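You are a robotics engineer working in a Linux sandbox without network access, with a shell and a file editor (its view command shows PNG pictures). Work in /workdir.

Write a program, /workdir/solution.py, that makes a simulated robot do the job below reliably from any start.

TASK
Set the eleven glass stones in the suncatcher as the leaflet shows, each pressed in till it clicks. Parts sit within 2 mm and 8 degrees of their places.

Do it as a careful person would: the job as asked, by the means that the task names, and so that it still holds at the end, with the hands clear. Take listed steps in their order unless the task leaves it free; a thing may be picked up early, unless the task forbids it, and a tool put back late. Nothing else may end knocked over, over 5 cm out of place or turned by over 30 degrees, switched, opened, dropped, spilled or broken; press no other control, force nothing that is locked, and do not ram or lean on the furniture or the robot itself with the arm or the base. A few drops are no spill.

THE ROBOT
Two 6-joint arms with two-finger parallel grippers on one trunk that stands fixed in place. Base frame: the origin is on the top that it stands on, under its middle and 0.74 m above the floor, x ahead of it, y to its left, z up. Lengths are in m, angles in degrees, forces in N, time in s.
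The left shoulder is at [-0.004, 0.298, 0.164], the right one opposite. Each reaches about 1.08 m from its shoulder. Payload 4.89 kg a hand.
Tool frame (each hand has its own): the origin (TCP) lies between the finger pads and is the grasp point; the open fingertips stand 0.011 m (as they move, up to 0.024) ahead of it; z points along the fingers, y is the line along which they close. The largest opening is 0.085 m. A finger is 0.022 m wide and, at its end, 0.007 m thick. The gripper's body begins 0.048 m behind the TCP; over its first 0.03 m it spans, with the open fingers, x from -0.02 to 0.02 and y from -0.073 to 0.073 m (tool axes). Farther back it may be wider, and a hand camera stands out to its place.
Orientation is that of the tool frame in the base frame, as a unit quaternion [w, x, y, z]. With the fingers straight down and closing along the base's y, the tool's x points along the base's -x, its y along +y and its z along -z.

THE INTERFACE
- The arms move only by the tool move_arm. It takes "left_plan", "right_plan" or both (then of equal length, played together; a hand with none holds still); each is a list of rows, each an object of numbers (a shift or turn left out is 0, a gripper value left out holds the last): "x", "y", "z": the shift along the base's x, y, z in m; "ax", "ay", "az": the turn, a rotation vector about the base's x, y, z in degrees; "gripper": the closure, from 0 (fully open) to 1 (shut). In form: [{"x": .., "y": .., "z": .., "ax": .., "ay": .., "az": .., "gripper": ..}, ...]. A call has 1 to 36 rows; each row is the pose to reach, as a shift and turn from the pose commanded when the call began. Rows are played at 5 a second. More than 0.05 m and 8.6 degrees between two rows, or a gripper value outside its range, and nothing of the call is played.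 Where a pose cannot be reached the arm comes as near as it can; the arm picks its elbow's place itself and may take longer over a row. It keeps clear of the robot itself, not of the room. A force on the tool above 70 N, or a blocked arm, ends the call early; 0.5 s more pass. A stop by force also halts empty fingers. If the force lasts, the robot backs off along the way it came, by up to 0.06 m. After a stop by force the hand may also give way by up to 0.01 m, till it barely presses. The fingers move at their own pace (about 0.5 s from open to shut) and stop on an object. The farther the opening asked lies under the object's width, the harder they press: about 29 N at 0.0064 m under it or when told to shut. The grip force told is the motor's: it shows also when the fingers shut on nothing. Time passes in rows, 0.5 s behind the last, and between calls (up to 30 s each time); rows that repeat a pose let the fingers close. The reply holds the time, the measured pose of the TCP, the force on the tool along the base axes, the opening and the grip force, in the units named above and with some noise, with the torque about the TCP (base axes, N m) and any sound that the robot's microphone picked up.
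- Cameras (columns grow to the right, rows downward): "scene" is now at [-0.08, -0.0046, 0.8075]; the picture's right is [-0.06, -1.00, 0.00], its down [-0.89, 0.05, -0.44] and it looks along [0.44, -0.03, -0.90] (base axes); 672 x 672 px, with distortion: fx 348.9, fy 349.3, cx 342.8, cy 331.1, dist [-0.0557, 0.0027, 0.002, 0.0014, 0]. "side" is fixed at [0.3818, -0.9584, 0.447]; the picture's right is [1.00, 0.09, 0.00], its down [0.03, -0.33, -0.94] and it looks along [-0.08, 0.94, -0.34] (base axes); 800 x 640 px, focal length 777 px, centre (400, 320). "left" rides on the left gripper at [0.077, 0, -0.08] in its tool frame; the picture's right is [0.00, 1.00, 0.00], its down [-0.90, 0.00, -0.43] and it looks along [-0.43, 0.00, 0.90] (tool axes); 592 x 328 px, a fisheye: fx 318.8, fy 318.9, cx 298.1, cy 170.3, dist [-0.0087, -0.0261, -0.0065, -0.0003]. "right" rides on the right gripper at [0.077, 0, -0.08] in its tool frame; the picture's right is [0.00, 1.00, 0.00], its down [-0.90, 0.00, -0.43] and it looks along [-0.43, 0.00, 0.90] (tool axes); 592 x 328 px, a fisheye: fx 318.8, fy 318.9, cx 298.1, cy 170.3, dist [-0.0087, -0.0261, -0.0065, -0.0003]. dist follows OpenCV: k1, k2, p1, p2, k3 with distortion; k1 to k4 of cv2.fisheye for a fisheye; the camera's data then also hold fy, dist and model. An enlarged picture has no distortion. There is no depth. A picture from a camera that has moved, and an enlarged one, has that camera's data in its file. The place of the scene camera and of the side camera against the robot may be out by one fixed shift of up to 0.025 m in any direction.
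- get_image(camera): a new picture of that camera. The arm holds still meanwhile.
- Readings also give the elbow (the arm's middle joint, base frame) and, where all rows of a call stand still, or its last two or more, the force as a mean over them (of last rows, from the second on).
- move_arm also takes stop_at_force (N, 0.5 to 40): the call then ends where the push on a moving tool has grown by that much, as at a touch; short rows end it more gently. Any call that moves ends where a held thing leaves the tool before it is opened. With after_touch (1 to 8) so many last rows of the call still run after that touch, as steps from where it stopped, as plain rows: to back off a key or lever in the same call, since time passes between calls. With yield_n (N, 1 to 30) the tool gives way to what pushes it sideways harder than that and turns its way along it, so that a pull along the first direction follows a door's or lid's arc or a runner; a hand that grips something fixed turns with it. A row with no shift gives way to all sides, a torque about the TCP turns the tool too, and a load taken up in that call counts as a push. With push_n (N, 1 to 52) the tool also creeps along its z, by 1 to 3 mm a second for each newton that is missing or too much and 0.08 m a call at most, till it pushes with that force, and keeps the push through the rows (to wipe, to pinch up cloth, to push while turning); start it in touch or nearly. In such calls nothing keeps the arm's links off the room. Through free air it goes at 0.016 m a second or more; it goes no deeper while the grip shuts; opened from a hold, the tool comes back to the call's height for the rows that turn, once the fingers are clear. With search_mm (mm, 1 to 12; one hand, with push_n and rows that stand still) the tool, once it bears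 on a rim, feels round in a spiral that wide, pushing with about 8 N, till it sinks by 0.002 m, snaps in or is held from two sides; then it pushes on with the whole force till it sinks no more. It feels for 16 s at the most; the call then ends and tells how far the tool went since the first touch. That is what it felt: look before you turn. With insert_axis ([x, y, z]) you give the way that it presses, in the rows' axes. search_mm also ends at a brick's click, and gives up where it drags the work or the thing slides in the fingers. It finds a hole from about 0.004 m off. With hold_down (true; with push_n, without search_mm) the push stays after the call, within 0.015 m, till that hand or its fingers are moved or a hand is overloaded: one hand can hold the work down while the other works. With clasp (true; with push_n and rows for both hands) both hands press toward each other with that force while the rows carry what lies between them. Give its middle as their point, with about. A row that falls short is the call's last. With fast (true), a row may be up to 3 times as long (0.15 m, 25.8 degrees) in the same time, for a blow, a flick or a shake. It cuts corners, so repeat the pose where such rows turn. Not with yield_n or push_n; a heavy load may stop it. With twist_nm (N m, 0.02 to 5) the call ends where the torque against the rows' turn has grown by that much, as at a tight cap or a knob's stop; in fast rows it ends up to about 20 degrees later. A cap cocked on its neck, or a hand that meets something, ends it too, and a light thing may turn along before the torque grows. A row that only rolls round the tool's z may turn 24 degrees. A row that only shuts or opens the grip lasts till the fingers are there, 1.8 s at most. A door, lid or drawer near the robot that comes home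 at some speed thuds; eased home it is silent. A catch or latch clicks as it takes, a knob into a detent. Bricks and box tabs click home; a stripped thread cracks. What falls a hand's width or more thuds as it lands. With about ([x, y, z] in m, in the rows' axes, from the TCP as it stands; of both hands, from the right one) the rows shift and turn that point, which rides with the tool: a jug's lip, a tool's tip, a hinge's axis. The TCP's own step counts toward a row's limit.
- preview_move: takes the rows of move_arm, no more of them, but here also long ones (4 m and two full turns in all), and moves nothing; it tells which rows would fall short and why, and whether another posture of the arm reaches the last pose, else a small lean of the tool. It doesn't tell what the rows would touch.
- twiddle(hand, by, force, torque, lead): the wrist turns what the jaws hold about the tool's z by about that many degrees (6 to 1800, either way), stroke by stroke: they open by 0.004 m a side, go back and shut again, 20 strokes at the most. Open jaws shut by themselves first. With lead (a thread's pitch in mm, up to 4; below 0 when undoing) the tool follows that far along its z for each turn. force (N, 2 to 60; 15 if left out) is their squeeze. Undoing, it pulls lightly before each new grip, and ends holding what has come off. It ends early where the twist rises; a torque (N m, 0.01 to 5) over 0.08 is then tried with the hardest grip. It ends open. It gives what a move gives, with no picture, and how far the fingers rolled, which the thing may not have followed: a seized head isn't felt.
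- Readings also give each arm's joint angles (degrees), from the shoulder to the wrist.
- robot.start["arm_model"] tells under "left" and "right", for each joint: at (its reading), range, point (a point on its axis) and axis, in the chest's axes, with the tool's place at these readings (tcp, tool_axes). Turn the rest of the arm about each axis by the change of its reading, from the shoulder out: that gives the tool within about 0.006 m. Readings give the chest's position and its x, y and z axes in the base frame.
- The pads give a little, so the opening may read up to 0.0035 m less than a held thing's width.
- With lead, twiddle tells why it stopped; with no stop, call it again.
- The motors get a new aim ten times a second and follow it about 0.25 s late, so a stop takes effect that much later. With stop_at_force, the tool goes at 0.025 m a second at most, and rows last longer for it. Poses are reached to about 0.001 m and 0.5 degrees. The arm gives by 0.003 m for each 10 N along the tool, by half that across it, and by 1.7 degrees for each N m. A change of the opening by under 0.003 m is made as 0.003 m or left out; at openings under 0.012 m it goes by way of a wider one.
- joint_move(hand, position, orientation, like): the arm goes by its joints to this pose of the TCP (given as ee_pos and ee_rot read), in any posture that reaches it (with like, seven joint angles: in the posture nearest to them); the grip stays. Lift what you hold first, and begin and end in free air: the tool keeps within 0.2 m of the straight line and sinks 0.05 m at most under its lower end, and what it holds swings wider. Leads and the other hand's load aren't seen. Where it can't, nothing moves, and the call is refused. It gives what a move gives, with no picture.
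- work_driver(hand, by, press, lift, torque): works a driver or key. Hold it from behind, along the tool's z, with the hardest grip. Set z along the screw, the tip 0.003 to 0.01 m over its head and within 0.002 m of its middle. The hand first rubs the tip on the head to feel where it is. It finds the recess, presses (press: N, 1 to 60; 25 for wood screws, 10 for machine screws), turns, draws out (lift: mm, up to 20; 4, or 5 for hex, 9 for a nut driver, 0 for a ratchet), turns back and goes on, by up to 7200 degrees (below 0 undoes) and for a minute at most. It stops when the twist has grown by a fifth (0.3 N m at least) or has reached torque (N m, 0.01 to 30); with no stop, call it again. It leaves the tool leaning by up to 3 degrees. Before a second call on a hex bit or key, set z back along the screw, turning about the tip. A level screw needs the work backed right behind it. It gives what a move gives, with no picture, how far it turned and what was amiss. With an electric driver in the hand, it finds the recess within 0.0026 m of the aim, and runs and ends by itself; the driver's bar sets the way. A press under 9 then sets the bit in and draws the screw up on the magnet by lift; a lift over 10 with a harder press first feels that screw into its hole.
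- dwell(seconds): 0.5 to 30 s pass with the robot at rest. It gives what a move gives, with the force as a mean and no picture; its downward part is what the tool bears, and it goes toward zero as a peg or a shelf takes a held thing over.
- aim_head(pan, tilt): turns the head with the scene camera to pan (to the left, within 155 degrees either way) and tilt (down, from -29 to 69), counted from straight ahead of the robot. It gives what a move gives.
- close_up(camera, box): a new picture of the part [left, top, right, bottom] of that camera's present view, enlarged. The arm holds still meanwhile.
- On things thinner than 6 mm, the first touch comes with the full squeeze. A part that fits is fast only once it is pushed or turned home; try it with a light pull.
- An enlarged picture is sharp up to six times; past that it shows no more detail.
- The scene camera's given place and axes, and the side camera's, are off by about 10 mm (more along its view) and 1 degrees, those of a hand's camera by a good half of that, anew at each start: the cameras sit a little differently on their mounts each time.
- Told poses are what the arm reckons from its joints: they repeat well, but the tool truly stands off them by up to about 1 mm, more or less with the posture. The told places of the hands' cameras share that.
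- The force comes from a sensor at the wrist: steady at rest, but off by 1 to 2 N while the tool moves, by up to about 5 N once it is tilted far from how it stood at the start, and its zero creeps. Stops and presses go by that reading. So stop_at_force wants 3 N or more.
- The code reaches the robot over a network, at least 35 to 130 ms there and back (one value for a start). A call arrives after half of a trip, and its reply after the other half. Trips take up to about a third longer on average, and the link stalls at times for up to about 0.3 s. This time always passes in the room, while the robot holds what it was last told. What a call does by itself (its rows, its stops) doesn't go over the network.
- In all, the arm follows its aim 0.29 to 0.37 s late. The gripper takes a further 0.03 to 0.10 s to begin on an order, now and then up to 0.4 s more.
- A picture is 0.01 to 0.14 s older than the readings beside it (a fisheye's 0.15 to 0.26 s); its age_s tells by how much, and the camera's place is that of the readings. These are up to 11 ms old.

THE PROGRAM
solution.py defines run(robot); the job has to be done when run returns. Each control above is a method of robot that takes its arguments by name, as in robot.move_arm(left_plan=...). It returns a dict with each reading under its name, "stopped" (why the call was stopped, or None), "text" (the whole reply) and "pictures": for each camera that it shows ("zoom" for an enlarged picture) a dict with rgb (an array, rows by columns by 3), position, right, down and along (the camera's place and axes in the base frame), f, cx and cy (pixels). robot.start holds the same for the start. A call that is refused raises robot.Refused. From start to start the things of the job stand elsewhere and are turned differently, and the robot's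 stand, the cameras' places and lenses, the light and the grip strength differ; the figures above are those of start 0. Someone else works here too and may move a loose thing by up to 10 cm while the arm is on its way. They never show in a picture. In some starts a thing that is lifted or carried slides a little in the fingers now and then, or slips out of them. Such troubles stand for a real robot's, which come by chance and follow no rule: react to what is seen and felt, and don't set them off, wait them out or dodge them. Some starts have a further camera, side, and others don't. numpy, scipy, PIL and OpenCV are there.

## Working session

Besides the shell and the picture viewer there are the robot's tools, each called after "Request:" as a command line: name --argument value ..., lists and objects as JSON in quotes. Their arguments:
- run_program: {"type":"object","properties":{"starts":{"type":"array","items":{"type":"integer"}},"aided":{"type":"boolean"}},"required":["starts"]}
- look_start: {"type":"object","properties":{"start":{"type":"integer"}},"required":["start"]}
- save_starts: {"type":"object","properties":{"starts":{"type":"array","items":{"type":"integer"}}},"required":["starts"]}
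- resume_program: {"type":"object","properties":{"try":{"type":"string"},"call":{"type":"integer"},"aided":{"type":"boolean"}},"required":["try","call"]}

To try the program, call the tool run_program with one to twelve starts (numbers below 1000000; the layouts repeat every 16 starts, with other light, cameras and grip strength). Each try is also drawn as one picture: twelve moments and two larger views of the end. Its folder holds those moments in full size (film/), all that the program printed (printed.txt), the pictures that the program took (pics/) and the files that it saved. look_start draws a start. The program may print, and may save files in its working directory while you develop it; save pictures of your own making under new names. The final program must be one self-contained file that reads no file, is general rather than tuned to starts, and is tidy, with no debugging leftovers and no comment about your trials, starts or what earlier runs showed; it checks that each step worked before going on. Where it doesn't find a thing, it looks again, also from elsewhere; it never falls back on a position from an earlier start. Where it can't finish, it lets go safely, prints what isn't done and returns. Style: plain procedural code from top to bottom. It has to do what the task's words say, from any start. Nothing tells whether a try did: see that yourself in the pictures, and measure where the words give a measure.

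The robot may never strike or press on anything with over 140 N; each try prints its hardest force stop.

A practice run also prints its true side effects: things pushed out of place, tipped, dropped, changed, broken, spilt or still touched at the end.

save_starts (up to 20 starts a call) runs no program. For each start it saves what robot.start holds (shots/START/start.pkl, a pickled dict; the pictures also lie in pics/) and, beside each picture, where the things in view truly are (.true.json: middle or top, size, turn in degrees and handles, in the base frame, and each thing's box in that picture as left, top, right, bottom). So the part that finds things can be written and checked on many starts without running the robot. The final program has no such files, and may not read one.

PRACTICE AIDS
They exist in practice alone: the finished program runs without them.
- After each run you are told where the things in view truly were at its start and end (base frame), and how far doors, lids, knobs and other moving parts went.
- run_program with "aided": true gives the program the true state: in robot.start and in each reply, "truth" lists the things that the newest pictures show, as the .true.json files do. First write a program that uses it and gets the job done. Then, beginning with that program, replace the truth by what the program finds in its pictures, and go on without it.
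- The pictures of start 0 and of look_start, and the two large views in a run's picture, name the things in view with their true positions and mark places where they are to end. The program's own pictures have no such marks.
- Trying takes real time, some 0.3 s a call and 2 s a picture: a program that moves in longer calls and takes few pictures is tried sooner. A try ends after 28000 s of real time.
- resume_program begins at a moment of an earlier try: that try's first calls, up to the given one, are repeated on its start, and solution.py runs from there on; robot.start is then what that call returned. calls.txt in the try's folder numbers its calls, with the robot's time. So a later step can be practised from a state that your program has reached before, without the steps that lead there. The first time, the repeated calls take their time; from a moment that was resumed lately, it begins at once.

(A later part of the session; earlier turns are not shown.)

```bash
cd /workdir && cat src/30_pictures.py src/40_frame.py
```

```text
# ---------------------------------------------------------------- pictures

def make_view(picture):
    """A picture with its camera's data and, per pixel, how well it shows each colour."""
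    axes = np.c_[picture["right"], picture["down"], picture["along"]]
    logs = np.log(cv2.GaussianBlur(picture["rgb"].astype(np.float32), (0, 0), 0.7) + 6)
    u, v = logs[..., 0] - logs[..., 1], logs[..., 1] - logs[..., 2]
    gold = np.minimum(v - 1.3 * u, 0.5 + 4 * u)
    gold -= np.median(gold[np.abs(gold) < 0.3])
    return SimpleNamespace(
        told=(np.array(picture["position"], float), Rotation.from_matrix(axes).as_matrix()),
        f=picture["f"], centre=np.array([picture["cx"], picture["cy"]]),
        dist=picture["dist"] if picture.get("model") == "fisheye" else None,
        size=np.array(u.shape[::-1]), logs=logs, gold=gold,
        colour={"large": gold - 0.2,
                "oval": np.minimum(u - v - 0.45, 3 * (u + v) + 0.3),
                "small": np.minimum(-u - v - 0.35, 3 * (0.35 * u - v))})


def hand_pose(view):
    """Where the hand was when it took the picture."""
    rot = view.told[1] @ Rotation.from_matrix(CAMERA_AXES).as_matrix().T
    return view.told[0] - job.told_offset - rot @ CAMERA_AT, rot


def camera_pose(view, mount=None):
    """The camera's pose; the mount is its error: a shift in mm and a turn in degrees."""
    mount = job.mount if mount is None else mount
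    position, rot = view.told
    return position - job.told_offset + rot @ mount[:3] / 1000, rot @ from_rotvec(mount[3:])


def to_pixels(view, camera, points):
    local = (points - camera[0]) @ camera[1]
    flat = local[..., :2] / np.maximum(local[..., 2:], 1e-4)
    if view.dist is not None:
        radius = np.linalg.norm(flat, axis=-1, keepdims=True) + 1e-9
        t = np.minimum(np.arctan(radius), 1.25)
        flat = flat / radius * t * np.polyval([*view.dist[::-1], 1], t * t)
    return flat * view.f + view.centre


def to_rays(view, camera, pixels):
    flat = (pixels - view.centre) / view.f
    if view.dist is not None:
        radius = np.linalg.norm(flat, axis=-1, keepdims=True) + 1e-9
        t = radius
        for _ in range(6):
            t = radius / np.polyval([*view.dist[::-1], 1], t * t)
        flat = flat / radius * np.tan(t)
    return unit(np.concatenate([flat, np.ones_like(flat[..., :1])], axis=-1) @ camera[1].T)


def to_level(view, pixels, height):
    """The points at this height that these pixels show."""
    camera = camera_pose(view)
    rays = to_rays(view, camera, pixels)
    return camera[0] + rays * (height - camera[0][2]) / np.minimum(rays[..., 2:], -1e-3)


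def sample(image, pixels):
    return map_coordinates(image, [pixels[..., 1], pixels[..., 0]], order=1, cval=np.nan)


def in_clear_view(view, pixels):
    """Which pixels lie inside the picture and, in a whole one, beside the fingers."""
    inside = ((pixels > 1) & (pixels < view.size - 2)).all(axis=-1)
    if view.dist is None:
        return inside
    across = np.abs(pixels[..., 0] - view.centre[0])
    return inside & (across < 270) & (pixels[..., 1] < 185)


def grid(corner, shape, cell):
    return np.moveaxis(np.mgrid[:shape[0], :shape[1]], 0, -1) * cell + corner


def top_view(views, layer, cells, height):
    """A layer of the pictures, laid flat on these cells; NaN where no picture shows them."""
    points = np.dstack([cells, np.full(cells.shape[:2], height)])
    result = np.full(cells.shape[:2], np.nan, np.float32)
    nearest = np.full(cells.shape[:2], np.inf)
    for view in views:
        camera = camera_pose(view)
        pixels = to_pixels(view, camera, points)
        distance = np.linalg.norm(points - camera[0], axis=-1)
        better = in_clear_view(view, pixels) & (distance < nearest)
        result[better], nearest[better] = sample(layer(view), pixels[better]), distance[better]
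    return result


def best_match(image, cells, reach, pattern, yaws, method):
    """Slide and turn pattern(x, y) over a top view. Gives the best score and (x, y, yaw)."""
    cell = cells[1, 0, 0] - cells[0, 0, 0]
    half = round(reach / cell)
    patch = grid(-half * cell, (2 * half + 1, 2 * half + 1), cell)
    best = (-np.inf, None)
    for yaw in yaws:
        local = patch @ turn(UP, yaw)[:2, :2]
        scores = cv2.matchTemplate(image, pattern(local[..., 0], local[..., 1]).astype(np.float32), method)
        row, column = np.unravel_index(np.argmax(scores), scores.shape)
        if scores[row, column] > best[0]:
            best = (scores[row, column], np.r_[cells[row + half, column + half], yaw])
    return best


# ---------------------------------------------------------------- seeing the frame

def frame_height(x, y, filled):
    """The top of the frame and its set stones at points in its own axes; 0 where it is open."""
    radius = np.hypot(x, y)
    top = np.where(np.abs(radius - RING) < WIRE, 2 * WIRE, 0.0)
    for index, (kind, distance, bearing) in enumerate(SETTINGS):
        cos, sin = np.cos(np.radians(bearing)), np.sin(np.radians(bearing))
        u, v = cos * x + sin * y - distance, cos * y - sin * x
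        a, b = STONE_AXES[kind]
        inner = np.hypot(u / (a + BEZEL_GAP), v / (b + BEZEL_GAP)) < 1
        outer = np.hypot(u / (a + BEZEL_WALL), v / (b + BEZEL_WALL)) < 1
        if distance:
            spoke = (np.abs(v) < WIRE) & (u > -distance) & (radius > 0.018) & (radius < RING)
            top = np.where(spoke & ~outer, np.maximum(top, 2 * WIRE), top)
        top = np.where(outer & ~inner, BEZEL_TOP, top)
        bars = np.minimum(np.abs(u), np.abs(v)) if distance else radius / 4
        top = np.where(inner & (bars < BAR_HALF), BAR_TOP, top)
        if index in filled:
            top = np.where(inner, SEAT + 2 * STONE_MIDDLE, top)
    return top


@lru_cache(maxsize=32)
def relief(filled):
    cells = grid(-0.09, (451, 451), 0.0004)
    return frame_height(cells[..., 0], cells[..., 1], filled)


def relief_at(points, filled):
    return map_coordinates(relief(frozenset(filled)), np.moveaxis((points + 0.09) / 0.0004, -1, 0), order=0)


def frame_edges():
    """Points on the frame's walls: x, y, the outward normal, bottom, top, and a wire's radius."""
    rows = []

    def add(points, normals, bearing, low, high, radius=0.0):
        rot = turn(UP, bearing)[:2, :2]
        normals = unit(np.broadcast_to(normals, points.shape))
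        rows.append(np.c_[points @ rot.T, normals @ rot.T, np.tile([low, high, radius], (len(points), 1))])

    along_bar = np.r_[np.linspace(-0.9, -0.35, 4), np.linspace(0.35, 0.9, 4)][:, None]
    for kind, distance, bearing in SETTINGS:
        middle, ring = np.array([distance, 0]), circle(48)
        outer, inner = np.add(STONE_AXES[kind], BEZEL_WALL), np.add(STONE_AXES[kind], BEZEL_GAP)
        add(middle + ring * outer, ring * outer[::-1], bearing, 0, BEZEL_TOP)
        add(middle + ring * inner, -ring * inner[::-1], bearing, 0, BEZEL_TOP - 0.0003)
        for side in np.array([[1, 0], [-1, 0], [0, 1], [0, -1]] if distance else []):
            add(middle + along_bar * side[::-1] * inner + side * BAR_HALF, side, bearing, 0, BAR_TOP)
        if kind == "small":
            spoke = np.c_[np.linspace(0.021, 0.052, 10), np.zeros(10)]
            for side in (-1, 1):
                add(spoke, [0, side], bearing, WIRE, WIRE, WIRE)
    for side in (-1, 1):
        add(circle(130) * RING, circle(130) * side, 0, WIRE, WIRE, WIRE)
    return np.vstack(rows)


def frame_outline(edges, eye):
    """Where these walls end against the table as seen from eye, and the way out from there."""
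    points, normals = edges[:, [0, 1, 4]], np.c_[edges[:, 2:4], np.zeros(len(edges))]
    sight = eye - points
    points[:, 2] = np.where((sight * normals).sum(axis=1) > 0, edges[:, 4], edges[:, 5])
    outward = unit(np.cross(np.cross(UP, normals), sight))
    return points + outward * edges[:, 6:], outward


def frame_pose(frame):
    """The frame's pose from its x, y, z in mm and its yaw."""
    return frame[:3] / 1000, turn(UP, frame[3])


def match_frame_edges(view, frame, reach):
    """Look for each visible edge within reach (mm) of where it should be."""
    camera = compose(invert(frame_pose(frame)), camera_pose(view))
    edges = frame_edges()
    points, outward = frame_outline(edges, camera[0])
    beside, pixels = points + 0.0008 * outward, to_pixels(view, camera, points)
    visible = in_clear_view(view, pixels)
    sight = (camera[0] - beside) / (camera[0] - beside)[:, 2:]
    for z in np.r_[0.0002:0.007:0.001, 0.009:0.02:0.002]:
        visible &= relief_at((beside + sight * (z - beside[:, 2:]))[:, :2], job.filled) < z
    per_mm = (to_pixels(view, camera, beside) - pixels) / 0.8
    steps = np.linspace(-reach, reach, 41)
    values = sample(view.gold, pixels[:, None] + per_mm[:, None] * steps[:, None]) - 0.2
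    falls = (values[:, :-1] > 0) & (values[:, 1:] <= 0)
    nearest = np.where(falls, np.abs(steps[:-1]), np.inf).argmin(axis=1)
    found = np.flatnonzero(visible & falls.any(axis=1))
    before, after = values[found, nearest[found]], values[found, nearest[found] + 1]
    shift = steps[nearest[found]] + (steps[1] - steps[0]) * before / (before - after)
    per_mm = per_mm[found]
    return SimpleNamespace(view=view, edges=edges[found], expected=visible.sum(),
                           pixels=pixels[found] + per_mm * shift[:, None],
                           gauge=per_mm / (per_mm ** 2).sum(axis=1, keepdims=True))


def fit_frame(views, frame, with_mount=False):
    """Fit the frame's pose, and on request the camera's mount, to the edges in close views.

    Gives the pose and the share of the expected edges that lie where the fit puts them.
    """
    def errors(x, matches):
        mount = x[4:] if with_mount else job.mount
        parts = []
        for m in matches:
            camera = compose(invert(frame_pose(x[:4])), camera_pose(m.view, mount))
            pixels = to_pixels(m.view, camera, frame_outline(m.edges, camera[0])[0])
            parts.append(((pixels - m.pixels) * m.gauge).sum(axis=1))
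        priors = [np.full(400, x[2]), x[4:7] / 30, x[7:] / 3] if with_mount else [np.full(4, x[2] / 2)]
        return np.concatenate(parts + priors)

    x = np.r_[frame, job.mount] if with_mount else np.array(frame)
    for reach in (3, 3, 2, 1.5, 1):
        matches = [match_frame_edges(view, x[:4], reach) for view in views]
        x = least_squares(errors, x, args=(matches,), loss="soft_l1", f_scale=reach / 8, max_nfev=8).x
        if with_mount:
            job.mount = x[4:]
    close = np.abs(errors(x, matches)[:sum(len(m.edges) for m in matches)]) < 0.35
    return x[:4], close.sum() / max(sum(m.expected for m in matches), 150)


def spot_frame(views, cells, heights, yaws):
    """The frame's rough pose by its pattern, with the height at which the pattern fits best."""
    def layer(view):
        stones = np.maximum(view.colour["oval"], view.colour["small"]) if len(job.filled) > 1 else 0
        return np.clip(np.maximum(view.gold - 0.1, stones), 0, 0.4)

    def pattern(x, y):
        return cv2.GaussianBlur(np.float32(frame_height(x, y, job.filled) > 0), (0, 0), 0.8)

    beside_leaflet = leaflet_height(cells) == 0
    found = []
    for height in heights:
        image = np.nan_to_num(top_view(views, layer, cells, height + 0.004)) * beside_leaflet
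        image = image + np.float32(0.02 * (np.indices(image.shape).sum(axis=0) % 2))
        score, (x, y, yaw) = best_match(image, cells, 0.088, pattern, yaws, cv2.TM_CCOEFF_NORMED)
        found.append((score, np.array([x * 1000, y * 1000, height * 1000, yaw])))
    return max(found, key=lambda item: item[0])


def calibrate(views, frame):
    """Find the camera's mount and the frame's pose together from close views all round."""
    cells = grid(frame[:2] / 1000 - 0.13, (131, 131), 0.002)
    marks = np.c_[circle(8) * 0.05, np.zeros(8)]
    pixels = []
    for view in views:
        _, seen = spot_frame([view], cells, np.arange(-0.015, 0.016, 0.005), frame[3] + np.arange(-8, 9, 2))
        pixels.append(to_pixels(view, camera_pose(view), place(frame_pose(seen), marks)))

    def errors(x):
        points = place(frame_pose(x[:4]), marks)
        parts = [(to_pixels(view, camera_pose(view, x[4:]), points) - seen).ravel() * 200 / view.f
                 for view, seen in zip(views, pixels)]
        return np.concatenate(parts + [np.full(20, x[2]), x[4:7] / 8, x[7:] / 0.5])

    x = least_squares(errors, np.r_[frame, job.mount], loss="soft_l1").x
    job.mount = x[4:]
    frame, _ = fit_frame(views, x[:4], with_mount=True)
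    return fit_frame(views, frame, with_mount=True)
```

```bash
cd /workdir && cat src/45_stones.py src/50_map.py
```

```text
# ---------------------------------------------------------------- seeing the stones

def seat_pose(index):
    """The pose of the stone that is set in this setting."""
    return compose(frame_pose(job.frame), setting_pose(index))


def set_stones():
    """The kinds and poses of the stones that are set."""
    return [(SETTINGS[index][0], seat_pose(index)) for index in sorted(job.filled)]


def empty_settings():
    return [index for index in range(len(SETTINGS)) if index not in job.filled]


def on_frame(point):
    return np.linalg.norm(point[:2] - job.frame[:2] / 1000) < RING + 0.012


def setting_under(kind, pose):
    """The open setting in whose mouth a stone with this pose stands, or None."""
    for index in empty_settings():
        off, rot = compose(invert(seat_pose(index)), pose)
        square = angle_between(rot[:, 2], UP) < 8 and (kind != "oval" or abs(rot[0, 0]) > 0.98)
        if SETTINGS[index][0] == kind and square and np.hypot(*off[:2]) < 0.002 and abs(off[2]) < 0.0028:
            return index
    return None


def disc(radius):
    size = 2 * max(round(radius), 1) + 1
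    return cv2.getStructuringElement(cv2.MORPH_ELLIPSE, (size, size))


def brass_mask(view, per_mm):
    """The pixels that may show the frame. Its loop hangs beyond any one of the ovals."""
    pixels = grid(0, view.gold.shape, 1)[..., ::-1]
    mask = np.zeros(view.gold.shape, bool)
    for z in (0.0, BAR_TOP - 0.0002, BEZEL_TOP - 0.0002):
        local = place(invert(frame_pose(job.frame)), to_level(view, pixels, z))[..., :2]
        mask |= relief_at(local, ()) > z
    for middle, radius in [(0, 0.018)] + [(way * (RING + 0.009), 0.014) for way in circle(5)]:
        mask |= np.linalg.norm(local - middle, axis=-1) < radius
    return cv2.dilate(np.uint8(mask), disc(0.8 * per_mm))


def colour_mask(view, kind, per_mm):
    """The pixels of this kind of stone. Against the brass only a deep yellow counts."""
    mask = np.uint8(view.colour[kind] > 0)
    if kind == "large":
        deep = cv2.morphologyEx(np.uint8(view.gold > 0.65), cv2.MORPH_OPEN, disc(1.2 * per_mm))
        mask = np.where(brass_mask(view, per_mm), deep, mask)
    return cv2.morphologyEx(mask, cv2.MORPH_OPEN, disc(0.3 * per_mm))


def seen_filled(view):
    """Those of the filled settings in which this picture shows the right colour."""
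    camera, seen = camera_pose(view), set()
    for index, (kind, pose) in zip(sorted(job.filled), set_stones()):
        points = np.vstack([stone_corners(kind)[32:] * [share, share, 1] for share in (0.5, 0.7, 0.9)])
        mask = colour_mask(view, kind, view.f / 1000 / np.linalg.norm(pose[0] - camera[0]))
        if np.mean(sample(np.float32(mask), to_pixels(view, camera, place(pose, points))) > 0.5) > 0.2:
            seen.add(index)
    return seen


def hidden_by_leaflet(camera, point):
    line = point + np.linspace(0, 1, 200)[:, None] * (camera[0] - point)
    return bool((leaflet_height(line[:, :2]) > line[:, 2]).any())


def spot_stones(views):
    """The loose stones in these pictures, each with its kind, rough place and footprint."""
    seen = []
    for view in views:
        camera = camera_pose(view)
        taken = np.zeros(view.gold.shape, np.uint8)
        for kind, pose in set_stones():
            corners = to_pixels(view, camera, place(pose, stone_corners(kind)))
            cv2.fillConvexPoly(taken, cv2.convexHull(np.int32(np.round(corners))), 1)
        per_mm = view.f / 1000 / camera[0][2]
        free = 1 - cv2.dilate(taken, disc(2 * per_mm))
        for kind in sorted({SETTINGS[index][0] for index in empty_settings()}):
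            mask = colour_mask(view, kind, per_mm) & free
            for contour in cv2.findContours(mask, cv2.RETR_EXTERNAL, cv2.CHAIN_APPROX_NONE)[0]:
                pixels = cv2.convexHull(contour)[:, 0].astype(float)
                rough = to_level(view, pixels.mean(axis=0), STONE_MIDDLE)
                if len(pixels) < 5 or not in_clear_view(view, pixels).all() or not on_table(rough):
                    continue
                height = height_at(job.ground, rough[None], limit=BOARD[2])[0] + STONE_MIDDLE
                footprint = to_level(view, pixels, height)[:, :2]
                middle, sides, _ = cv2.minAreaRect(np.float32(footprint))
                share = cv2.contourArea(np.float32(footprint)) / (np.pi * np.prod(STONE_AXES[kind]))
                point = np.r_[middle, height]
                if 0.4 < share < 4 and min(sides) > 0.009 and not hidden_by_leaflet(camera, point):
                    seen.append(SimpleNamespace(kind=kind, at=point, footprint=footprint, share=share,
                                                slant=angle_between(camera[0] - point, UP)))
    stones = []
    for stone in sorted(seen, key=lambda s: s.slant):
        if stone.slant < 45 and all(other.kind != stone.kind or np.linalg.norm(other.at - stone.at) > 0.016
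                                    for other in stones):
            stones.append(stone)
    return stones


def tangent_planes(view, kind, near, others):
    """Planes through the camera that touch the outline of the stone near this point.

    Parts of the outline that run into other stones or out of the picture are left out.
    Gives rows of (outward normal, offset), or None if no such stone is in the picture.
    """
    camera = camera_pose(view)
    middle = to_pixels(view, camera, near)
    per_mm = view.f / 1000 / np.linalg.norm(near - camera[0])
    pixels = grid(0, view.gold.shape, 1)[..., ::-1]
    distance = np.linalg.norm(pixels - middle, axis=-1) / per_mm
    own = distance < 1000 * STONE_AXES[kind][0] + 16
    for other in others:
        own &= distance * per_mm < np.linalg.norm(pixels - to_pixels(view, camera, other), axis=-1)
    mask = colour_mask(view, kind, per_mm)
    count, labels = cv2.connectedComponents(mask & own)
    votes = np.bincount(labels[distance < 1000 * STONE_AXES[kind][0]], minlength=count + 1)[1:]
    if votes.max() < 40 * per_mm ** 2:
        return None
    blob = np.uint8(labels == 1 + votes.argmax())
    outline = np.vstack(cv2.findContours(blob, cv2.RETR_EXTERNAL, cv2.CHAIN_APPROX_NONE)[0])[:, 0]
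    foreign = (mask > 0) & ~own
    for name in {"oval", "small"} - {kind}:
        foreign |= view.colour[name] > 0.35
    foreign[[0, -1]] = foreign[:, [0, -1]] = True
    foreign = cv2.dilate(np.uint8(foreign), disc(0.8 * per_mm))
    outward = circle(64)
    touch = outline[(outline @ outward.T).argmax(axis=0)]
    usable = foreign[touch[:, 1], touch[:, 0]] == 0
    if usable.sum() < 20:
        return None
    touch, outward = touch[usable].astype(float), outward[usable]
    sideways = outward[:, ::-1] * [1, -1]
    normals = unit(np.cross(to_rays(view, camera, touch), to_rays(view, camera, touch + sideways)))
    normals *= np.sign((normals * to_rays(view, camera, touch + outward)).sum(axis=1, keepdims=True))
    return np.c_[normals, normals @ camera[0]]


def fit_stone(kind, planes, positions, rots, stiffness):
    """Move the stone from each of these poses till it touches the planes.

    stiffness (6 by 6, on the shift in mm and the turn in degrees) holds it to where it began.
    Gives the poses and their misfits in mm. An outline that falls short of the stone, as
    where it glints or is partly hidden, counts for less than one that reaches past it.
    """
    corners, normals = stone_corners(kind), planes[:, :3]
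    start_positions, start_rots = positions, rots
    for scale in np.geomspace(2, 0.15, 30):
        touching = corners[(normals @ rots @ corners.T).argmax(axis=2)] @ rots.transpose(0, 2, 1)
        gaps = (((touching + positions[:, None]) * normals).sum(axis=2) - planes[:, 3]) * 1000 + OUTLINE_BLUR
        weights = 1 / (1 + (gaps / np.where(gaps > 0, scale, 2 * scale)) ** 2)
        slopes = np.dstack([np.broadcast_to(normals, touching.shape),
                            np.radians(np.cross(touching, normals)) * 1000])
        weighted = (slopes * weights[..., None]).transpose(0, 2, 1)
        moved = np.c_[(positions - start_positions) * 1000, rotvec(rots @ start_rots.transpose(0, 2, 1))]
        steps = -np.linalg.solve(weighted @ slopes + stiffness + 0.01 * np.eye(6),
                                 weighted @ gaps[..., None] + stiffness @ moved[..., None])[..., 0]
        positions, rots = positions + steps[:, :3] / 1000, from_rotvec(steps[:, 3:]) @ rots
    return positions, rots, np.minimum(np.abs(gaps), np.where(gaps > 0, 0.8, 2)).mean(axis=1)


def facet_evidence(views, kind, pose):
    """The share of the ring edges that face the camera in this pose and that the pictures show.

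    The outline alone hardly tells a stone that lies dome up from one that lies dome down.
    """
    rings = place(pose, stone_corners(kind)).reshape(-1, 16, 3)
    along = rings - np.roll(rings, 1, axis=1)
    middles = rings - along / 2
    padded = np.concatenate([np.tile(rings[0].mean(axis=0), (1, 16, 1)), middles,
                             np.tile(rings[-1].mean(axis=0), (1, 16, 1))])
    facets = unit(np.cross(along, [middles - padded[:-2], padded[2:] - middles]))
    evidence = [np.zeros(1)]
    for view in views:
        camera = camera_pose(view)
        sight = unit(camera[0] - middles)
        facing = ((facets * sight).sum(axis=-1) > 0.25).all(axis=0)
        across = unit(np.cross(along, sight))[facing] * 0.00035
        pixels = to_pixels(view, camera, middles[facing] + np.multiply.outer([-3, -1, 1, 3], across))
        steps = np.linalg.norm([np.diff(sample(view.logs[..., c], pixels), axis=0) for c in range(3)], axis=0)
        evidence.append(np.clip((steps[1] - np.minimum(steps[0], steps[2])) / 0.06, 0, 1))
    return np.nanmean(np.concatenate(evidence))


def lying_pose(kind, views, planes, near):
    """How a loose stone lies: its pose and the misfit. It has to rest on something."""
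    leans = [np.eye(3), turn([1, 0, 0], 180)] + [turn([*axis, 0], tilt) for axis in circle(8)
                                                 for tilt in (30, 90, 140)]
    spins = (0, 45, 90, 135) if kind == "oval" else (0, 11)
    rots = np.array([lean @ turn(UP, spin) for lean in leans for spin in spins])
    positions, rots, misfits = fit_stone(kind, planes, np.tile(near, (len(rots), 1)), rots, np.zeros((6, 6)))
    doubts = []
    for pose in zip(positions, rots):
        lowest = place(pose, stone_corners(kind))[:, 2].min()
        floating = 0 if on_frame(near) else min(abs(lowest), abs(lowest - BOARD[2]), 0.003)
        doubts.append(20 * floating + 0.015 * (angle_between(pose[1][:, 2], UP) > 6)
                      - 0.6 * facet_evidence(views, kind, pose))
    best = np.argmin(misfits + doubts)
    rot = rots[best]
    for level in (UP, -UP):
        if angle_between(rot[:, 2], level) < 5:
            rot = from_rotvec(swing(rot[:, 2], level)) @ rot
    return (positions[best], rot), misfits[best]

# ---------------------------------------------------------------- the map of the table

def table_cells():
    return grid(MAP_CORNER, np.floor_divide(MAP_SHAPE, 2), 2 * CELL)


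def in_axes_of(spot, cells):
    """The x and y of cells in the axes of a thing that stands at (x, y, yaw)."""
    return np.moveaxis((cells - spot[:2]) @ turn(UP, spot[2])[:2, :2], -1, 0)


def contrast(inside, outside):
    return inside / inside.sum() - outside / outside.sum()


def find_board_and_leaflet(views):
    """Both are pale rectangles on the wood. The leaflet's spot is the middle of its front edge."""
    cells = table_cells()
    warmth = top_view(views, lambda view: view.logs[..., 0] - view.logs[..., 2], cells, 0.004)
    gold = top_view(views, lambda view: view.gold, cells, 0.004)
    wood = np.median(warmth[(warmth > 0.25) & (np.abs(gold) < 0.25)])
    pale = np.nan_to_num(np.clip(1 - warmth / wood, 0, 1), nan=0.3).astype(np.float32)
    printed = np.maximum(pale, np.abs(gold) > 0.35)

    def leaflet(x, y):
        past_end = np.abs(y) - LEAFLET[1] / 2
        front = contrast((x > 0) & (x < 0.012) & (past_end < 0), (x < 0) & (x > -0.012) & (past_end < 0))
        face = contrast((x > 0) & (x < 0.1) & (past_end < 0), (x < 0) & (x > -0.03) & (past_end < 0))
        ends = contrast((x > 0) & (x < 0.05) & (past_end < 0) & (past_end > -0.02),
                        (x > 0) & (x < 0.05) & (past_end > 0) & (past_end < 0.02))
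        return (front + face + ends) / 3

    def board(x, y):
        past_edge = np.maximum(np.abs(x) - BOARD[0] / 2, np.abs(y) - BOARD[1] / 2) + 0.004
        return (contrast((past_edge < 0) & (past_edge > -0.008), (past_edge > 0) & (past_edge < 0.008))
                + contrast(past_edge < 0, (past_edge > 0) & (past_edge < 0.02))) / 2

    leaflet_score, job.leaflet = best_match(printed, cells, 0.24, leaflet, np.arange(-20, 21), cv2.TM_CCORR)
    board_score, job.board = best_match(pale, cells, 0.16, board, np.arange(-10, 11), cv2.TM_CCORR)
    return leaflet_score, board_score


def leaflet_height(cells):
    """The leaflet leans back from its front edge. Given with a margin."""
    x, y = in_axes_of(job.leaflet, cells)
    ramp = np.clip((x + 0.004) * 1.5, 0, LEAFLET[2] + 0.01)
    return np.where((np.abs(y) < LEAFLET[1] / 2 + 0.005) & (x < LEAFLET[0] + 0.04), ramp, 0.0)


def on_table(point):
    return 0.05 < point[0] < 0.7 and abs(point[1]) < 0.58 and all(
        np.linalg.norm(point[:2] - centre) > radius for centre, radius, _ in ROBOT_PARTS)


def height_at(heights, points, limit=np.inf):
    cells = np.clip(np.round((points[:, :2] - MAP_CORNER) / CELL).astype(int), 0, np.subtract(MAP_SHAPE, 1))
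    return np.minimum(heights[cells[:, 0], cells[:, 1]], limit)


def map_ground(views):
    """The heights of all that stays where it is: board, leaflet, wall, cloths and the robot's own feet."""
    cells = table_cells()
    x, y = in_axes_of(job.board, cells)
    heights = BOARD[2] * ((np.abs(x) < BOARD[0] / 2 + 0.001) & (np.abs(y) < BOARD[1] / 2 + 0.001))
    dyed = top_view(views, lambda view: view.logs[..., 1:].max(axis=2) - view.logs[..., 0], cells, 0.005) > 0.3
    cloth = cv2.morphologyEx(np.uint8(dyed), cv2.MORPH_OPEN, disc(8))
    heaps = np.minimum(cv2.distanceTransform(cloth, cv2.DIST_L2, 5) * 2 * CELL * 1.5, 0.125)
    wall = 0.28 * (cells[..., 0] > job.leaflet[0] + LEAFLET[0] + 0.01)
    heights = np.maximum.reduce([heights, heaps, wall, leaflet_height(cells)])
    for centre, radius, top in ROBOT_PARTS:
        heights[np.linalg.norm(cells - centre, axis=-1) < radius] = top
    job.ground = np.kron(heights, np.ones((2, 2))).astype(np.float32)


def obstacles(without=None, with_frame=True):
    """The ground with the frame and the loose stones on it."""
    heights = job.ground.copy()
    if with_frame and job.frame is not None:
        first = np.round((job.frame[:2] / 1000 - 0.09 - MAP_CORNER) / CELL).astype(int)
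        patch = heights[first[0]:first[0] + 180, first[1]:first[1] + 180]
        x, y = in_axes_of(job.frame[[0, 1, 3]] / [1000, 1000, 1], grid(MAP_CORNER + first * CELL, patch.shape, CELL))
        np.maximum(patch, relief_at(np.dstack([x, y]), job.filled), out=patch)
    stones = np.zeros_like(heights)
    for stone in job.stones:
        if stone is not without:
            corners = np.int32(np.round((stone.footprint - MAP_CORNER) / CELL))[:, ::-1]
            cv2.fillConvexPoly(stones, cv2.convexHull(np.ascontiguousarray(corners)), stone.at[2] + 0.011)
    return np.maximum(heights, stones)


# ---------------------------------------------------------------- room for the arm

def tip_ahead(opening):
    """How far the fingertips stand ahead of the TCP."""
    return np.interp(opening, [0, 0.017, 0.03, 0.045, 0.06, 0.085], [0.024, 0.0243, 0.0235, 0.0218, 0.0188, 0.011])


def box_points(xs, ys, zs, step):
    ticks = [np.linspace(low, high, int(np.ceil((high - low) / step)) + 1) for low, high in (xs, ys, zs)]
    points = np.stack(np.meshgrid(*ticks, indexing="ij"), axis=-1)
    surface = np.ones(points.shape[:3], bool)
    surface[1:-1, 1:-1, 1:-1] = False
    return points[surface]


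@lru_cache(maxsize=None)
def hand_points(opening, margin):
    """The hand's surface in the tool frame, widened by a margin that is larger further back."""
    tip, pad, wide, more = tip_ahead(opening), opening / 2, FINGER_HALF + margin, 2.5 * margin
    half = np.vstack([
        box_points((-wide, wide), (pad, pad + 0.0075 + margin), (tip - 0.007, tip), 0.003),
        box_points((-wide, wide), (pad, pad + 0.0145 + margin), (tip - 0.037, tip - 0.012), 0.005),
        box_points((-0.016 - margin, 0.016 + margin), (0, pad + 0.03 + more), (-0.045, tip - 0.037), 0.009),
        box_points((-0.02 - more, 0.02 + more), (0, 0.073 + more), (-0.1, -0.04), 0.014)])
    body = np.vstack([np.c_[circle(16) * (0.039 + more), np.full(16, z)] for z in np.arange(-0.078, -0.22, -0.02)])
    plug = box_points((-0.055 - more, -0.03), (-0.02, 0.02), (-0.125, -0.083 + margin), 0.012)
    camera = box_points((-0.014 - more, 0.014 + more), (-0.008 - more, 0.02), (-0.035, -0.007 + more), 0.01)
    return np.vstack([half, half * [1, -1, 1], body, plug, place((CAMERA_AT, CAMERA_AXES), camera)])


def arm_posture(pose):
    """The arm's heading, the roll of its last joint, its span and the middles of its wrist's housings."""
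    position, rot = pose
    third = position - WRIST[0] * rot[:, 2]
    out = third - SHOULDER
    heading = np.degrees(np.arctan2(out[1], out[0]) + np.arcsin(min(WRIST[2] / np.hypot(*out[:2]), 1)))
    left = turn(UP, heading)[:, 1]
    ahead = unit(np.cross(rot[:, 2], left))
    second = third - WRIST[1] * ahead
    first = second + WRIST[2] * left
    roll = np.degrees(np.arctan2(ahead @ rot[:, 1], -ahead @ rot[:, 0]))
    return heading, roll, np.linalg.norm(first - SHOULDER), np.array([first, second, third])


def intrusion(pose, heights, opening, margin):
    """How deep hand and wrist would reach into the map; infinite where the arm can't take the pose."""
    _, roll, span, housings = arm_posture(pose)
    if abs(roll) > 165 or not SPAN[0] < span < SPAN[1]:
        return np.inf
    bowl = np.vstack([np.c_[circle(10) * radius, np.full(10, -depth)] for radius, depth in ((0.065, 0.02), (0.035, 0.06))])
    points = np.vstack([place(pose, hand_points(round(opening, 3), margin)), *(housings[:, None] + bowl)])
    return (height_at(heights, points) - points[:, 2]).max()


def yaw_and_tilt(pose):
    """The hand's yaw, counted as its last joint can turn, and its tilt as a rotation vector."""
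    tilt = swing(-UP, pose[1][:, 2])
    level = from_rotvec(-tilt) @ pose[1] @ FINGERS_DOWN
    heading = arm_posture(pose)[0]
    return np.r_[heading + (np.degrees(np.arctan2(level[1, 0], level[0, 0])) - heading + 180) % 360 - 180, tilt]


def between(start, goal, step, bow=0.0):
    """Poses along the way, the goal being the last. The way is straight or bows out ahead."""
    a, b = yaw_and_tilt(start), yaw_and_tilt(goal)
    length = np.linalg.norm(goal[0] - start[0]) + np.pi * abs(bow)
    count = int(max(length / step, (abs(b[0] - a[0]) + np.linalg.norm(b[1:] - a[1:])) / 8)) + 1
    poses = []
    for share in np.arange(1, count + 1) / count:
        angles = a + share * (b - a)
        position = start[0] + share * (goal[0] - start[0]) + [bow * np.sin(np.pi * share), 0, 0]
        poses.append((position, from_rotvec(angles[1:]) @ hand_down(angles[0])))
    return poses


def route(goal):
    """The way to a pose: up as far as is needed, across, and down. None if there is no way."""
    start, heights = job.aim["left"], obstacles()
    step = 0.02 if job.held else 0.04
    for level in (0, 0.055, 0.07, 0.09, 0.12, 0.16, 0.2, 0.26, 0.32):
        up, over = [shifted(pose, UP * max(level - pose[0][2], 0)) for pose in (start, goal)]
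        for bow in (0, 0.06, -0.06, 0.13):
            across = [up] + between(up, over, 0.015, bow)
            if all(intrusion(pose, heights, job.opening, 0.008) < -0.012 for pose in across):
                rise = between(start, up, step) + [up] if level > start[0][2] else []
                sink = [over] + between(over, goal, step) if level > goal[0][2] else []
                return rise + between(up, over, step, bow) + sink
    return None
```

```bash
cd /workdir && cat src/60_moves.py src/70_look.py
```

```text
# ---------------------------------------------------------------- moving

def measured(hand="left"):
    w, x, y, z = job.reading[hand + "_ee_rot"]
    return np.array(job.reading[hand + "_ee_pos"]), Rotation.from_quat([x, y, z, w]).as_matrix()


def rows_for(poses, hand):
    start, rows, last = job.aim[hand], [], np.zeros(3)
    for position, rot in poses:
        short = rotvec(rot @ start[1].T)
        last = min(short, short - 360 * unit(short), key=lambda vector: np.linalg.norm(vector - last))
        rows.append(dict(zip(("x", "y", "z", "ax", "ay", "az"), np.r_[position - start[0], last].tolist())))
    return rows


def take_in(reply):
    job.reading = reply
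    job.snapped |= any(line.startswith("heard") and "snap" in line for line in reply["text"].splitlines())


def play(poses, hand="left", **options):
    """Move through the poses. Tells whether the move was stopped on the way."""
    for first in range(0, len(poses), 36):
        part = poses[first:first + 36]
        take_in(job.robot.move_arm(**{hand + "_plan": rows_for(part, hand)}, **options))
        stopped = job.reading["stopped"]
        job.aim[hand] = measured(hand) if stopped else part[-1]
        if job.held and job.reading["left_grip_width"] < job.held.width - 0.004:
            job.held = None
            raise Setback("the stone slipped out of the fingers")
        if stopped:
            return True
    return False


def arrived(hand="left"):
    (position, rot), (aim, aim_rot) = measured(hand), job.aim[hand]
    if np.linalg.norm(position - aim) < 0.004 and np.linalg.norm(rotvec(rot @ aim_rot.T)) < 3:
        return True
    job.aim[hand] = position, rot
    return False


def follow(poses, hand="left"):
    """Move through free air and come to rest."""
    if play(poses + poses[-1:] * 2, hand) or not arrived(hand):
        raise Setback(f"the {hand} hand did not get to where it was sent")


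def glide(by, step=0.01):
    """A straight move from where the hand is."""
    follow(between(job.aim["left"], shifted(job.aim["left"], by), step))


def feel(by, force, step=0.004):
    """A straight move that ends at a touch. Tells whether there was one."""
    poses = between(job.aim["left"], shifted(job.aim["left"], by), step)
    return play(poses + poses[-1:], stop_at_force=force)


def can_go(*goals):
    """Whether there is a way to the first pose and the robot can go on from there to the others."""
    poses = route(goals[0])
    if poses is None:
        return False
    poses = poses[:-1:len(poses) // 25 + 1] + list(goals)
    return "fall short" not in job.robot.preview_move(left_plan=rows_for(poses, "left"))["text"]


def travel(goal):
    poses = route(goal)
    if poses is None:
        raise Setback("no free way for the hand")
    follow(poses)


def settle(goal):
    """Take out the small error with which the arm stops."""
    position, rot = measured()
    aim, aim_rot = job.aim["left"]
    follow([(aim + goal[0] - position, goal[1] @ rot.T @ aim_rot)])


def set_opening(opening):
    job.opening = min(opening, MAX_OPENING)
    take_in(job.robot.move_arm(left_plan=[{"gripper": 1 - job.opening / MAX_OPENING}]))


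def whole_view():
    view = make_view(job.robot.get_image(camera="left")["pictures"]["left"])
    job.told_offsets.append(view.told[0] - place(measured(), CAMERA_AT))
    job.told_offset = np.mean(job.told_offsets[:10], axis=0)
    job.lens = view
    return view


def close_view(point, radius):
    """An enlarged picture of what lies within this radius of the point."""
    position, rot = compose(measured(), (CAMERA_AT, CAMERA_AXES))
    camera = position + rot @ job.mount[:3] / 1000, rot @ from_rotvec(job.mount[3:])
    middle = np.clip(to_pixels(job.lens, camera, point), 20, job.lens.size - 20)
    half = job.lens.f * radius / np.linalg.norm(point - camera[0])
    box = np.r_[np.maximum(middle - half, 0), np.minimum(middle + half, job.lens.size)]
    return make_view(job.robot.close_up(camera="left", box=[int(v) for v in box])["pictures"]["zoom"])


def clear_the_hands():
    """Lift both hands above everything, and swing the right arm out of the left one's way."""
    for hand in ("left", "right"):
        start = job.aim[hand]
        follow([shifted(start, UP * (SAFE_HEIGHT - start[0][2]) * share / 5) for share in range(1, 6)], hand)
    poses, (position, rot) = [], job.aim["right"]
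    for bearing, radius in ((-20, 0.4), (-50, 0.4), (-80, 0.4), (-110, 0.4), (-110, 0.55)):
        goal = np.r_[SHOULDER[:2] * [1, -1], SAFE_HEIGHT] + turn(UP, bearing) @ [radius, 0, 0]
        change = rotvec(hand_down(bearing) @ rot.T)
        count = int(max(np.linalg.norm(goal - position) / 0.04, np.linalg.norm(change) / 8)) + 1
        poses += [(position + (goal - position) * k / count, from_rotvec(change * k / count) @ rot)
                  for k in range(1, count + 1)]
        position, rot = poses[-1]
    follow(poses, "right")


# ---------------------------------------------------------------- looking

def sweep():
    """Whole pictures along the table from high up, each time from another side."""
    x, yaw, ys = SWEEPS[job.sweeps % len(SWEEPS)]
    job.sweeps += 1
    if job.aim["left"][0][2] < SAFE_HEIGHT - 0.03:
        travel((np.array([x, 0.0, SAFE_HEIGHT]), hand_down(yaw)))
    views = []
    for y in ys:
        follow(between(job.aim["left"], (np.array([x, y, SAFE_HEIGHT - 0.02]), hand_down(yaw)), 0.04))
        views.append(whole_view())
    return views


def frame_views(middle, stances):
    """Close views of the frame, each from as low as there is room for."""
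    views = []
    for yaw, height, lean in stances:
        for more in (0, 0.03, 0.06, 0.1):
            pose = np.r_[middle[:2], height + more], hand_down(yaw, lean)
            if intrusion(pose, obstacles(), job.opening, 0.008) < -0.02 and can_go(pose):
                travel(pose)
                views.append(close_view(np.r_[middle[:2], 0], 0.1))
                break
    if not views:
        raise Setback("no room to look at the frame")
    return views


def first_survey():
    """Find the board, the leaflet and the frame, calibrate the camera and list the stones."""
    job.frame, job.mount = None, np.zeros(6)
    views = sweep()
    if min(find_board_and_leaflet(views)) < 0.25:
        raise Setback("the board or the leaflet was not seen")
    map_ground(views)
    score, frame = spot_frame(views, table_cells(), (-0.01, 0, 0.01), np.arange(0, 72, 3))
    if score < 0.35:
        raise Setback("the frame was not seen")
    stances = [(-90, 0.3, 0), (-90, 0.13, 0), (-170, 0.11, 0), (-80, 0.09, -22), (10, 0.11, 0), (-30, 0.06, 0)]
    close = frame_views(frame / 1000, stances)
    frame, share = calibrate(close, frame)
    if len(close) < 5 or share < FRAME_SEEN:
        raise Setback("the camera could not be calibrated on the frame")
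    job.frame = frame
    find_board_and_leaflet(views)
    map_ground(views)
    job.stones = spot_stones(views)


def survey():
    """Look the table over again: the frame or the stones may have been moved."""
    views = sweep()
    last_board, last_leaflet = job.board, job.leaflet
    if min(find_board_and_leaflet(views)) < 0.35:
        job.board, job.leaflet = last_board, last_leaflet
    map_ground(views)
    _, frame = spot_frame(views, table_cells(), (0,), job.frame[3] + np.arange(-36, 36, 3))
    job.stones = spot_stones(views + [check_frame(frame)])


def check_frame(frame):
    """Look at the frame from close by, note its pose and which stones are in it. Gives the picture."""
    views = frame_views(frame / 1000, [(-60, 0.13, 0)])
    _, frame = spot_frame(views, grid(frame[:2] / 1000 - 0.11, (111, 111), 0.002), (0,), frame[3] + np.arange(-20, 21, 2))
    frame, share = fit_frame(views, fit_frame(views, frame)[0])
    if share < FRAME_SEEN:
        raise Setback("the frame was not seen where it should be")
    job.frame = frame
    job.filled = seen_filled(views[0])
    return views[0]


def neighbours(kind, without=None):
    """The places of the other stones of this colour."""
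    return ([stone.at for stone in job.stones if stone.kind == kind and stone is not without]
            + [pose[0] for name, pose in set_stones() if name == kind])


def look_at(stone):
    """A close view of a loose stone and the planes that touch it."""
    view = close_view(stone.at, 0.036)
    planes = tangent_planes(view, stone.kind, stone.at, neighbours(stone.kind, stone))
    if planes is None:
        raise Setback(f"the {stone.kind} stone is not where it was seen")
    return view, planes


def examine(stone):
    """Look at a loose stone aslant from two sides. Gives its pose and the planes that touch it."""
    heights, options = obstacles(without=stone), []
    foot = stone.at + np.c_[circle(12) * STONE_AXES[stone.kind][1], np.full(12, 0.002 - STONE_MIDDLE)]
    for yaw in range(-180, 180, 15):
        for offset in ([-0.045, 0, 0.058], [-0.02, 0, 0.075], [-0.05, 0, 0.11]):
            pose = stone.at - hand_down(yaw) @ offset, hand_down(yaw)
            if intrusion(pose, heights, job.opening, 0.008) < -0.012:
                sight = foot + np.linspace(0, 1, 80)[:, None, None] * (place(pose, CAMERA_AT) - foot)
                hidden = (height_at(heights, sight.reshape(-1, 3)) > sight[..., 2].ravel()).reshape(80, -1)
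                cost = 3 * hidden.any(axis=0).mean() + 10 * offset[2] + 0.3 * job.dice.random() * job.setbacks
                options.append((cost, yaw, pose))
                break
    looks, yaws = [], []
    while len(looks) < 2:
        if not options:
            raise Setback(f"no room to look at the {stone.kind} stone")
        now = yaw_and_tilt(job.aim["left"])[0]
        options.sort(key=lambda option: option[0] + abs(yaw_and_tilt(option[2])[0] - now) / 400
                     + sum(3 * np.cos(np.radians(option[1] - yaw)) ** 2 for yaw in yaws))
        _, yaw, pose = options.pop(0)
        if can_go(pose):
            travel(pose)
            looks.append(look_at(stone))
            yaws.append(yaw)
    views, planes = zip(*looks)
    planes = np.vstack(planes)
    pose, misfit = lying_pose(stone.kind, views, planes, stone.at)
    if misfit > STONE_MISFIT:
        raise Setback(f"what lies there does not look like the {stone.kind} stone")
    stone.at = pose[0]
    return pose, planes


def check_held(view):
    """Measure anew how the stone sits in the fingers."""
    held, hand = job.held, hand_pose(view)
    planes = tangent_planes(view, held.kind, place(hand, held.pose[0]), neighbours(held.kind))
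    if planes is None:
        return False
    planes = np.c_[planes[:, :3] @ hand[1], planes[:, 3] - planes[:, :3] @ hand[0]]
    for stiffness, limit in (([3, 10, 6, 20, 20, 20], 0.2), ([0.05, 10, 1, 2, 0.03, 0.1], STONE_MISFIT)):
        positions, rots, misfits = fit_stone(held.kind, planes, held.pose[0][None], held.pose[1][None],
                                             np.diag(stiffness))
        if misfits[0] < limit:
            held.pose = positions[0], rots[0]
            return True
    return False


def look_at_held():
    return check_held(close_view(place(measured(), job.held.pose[0]), 0.03))
```

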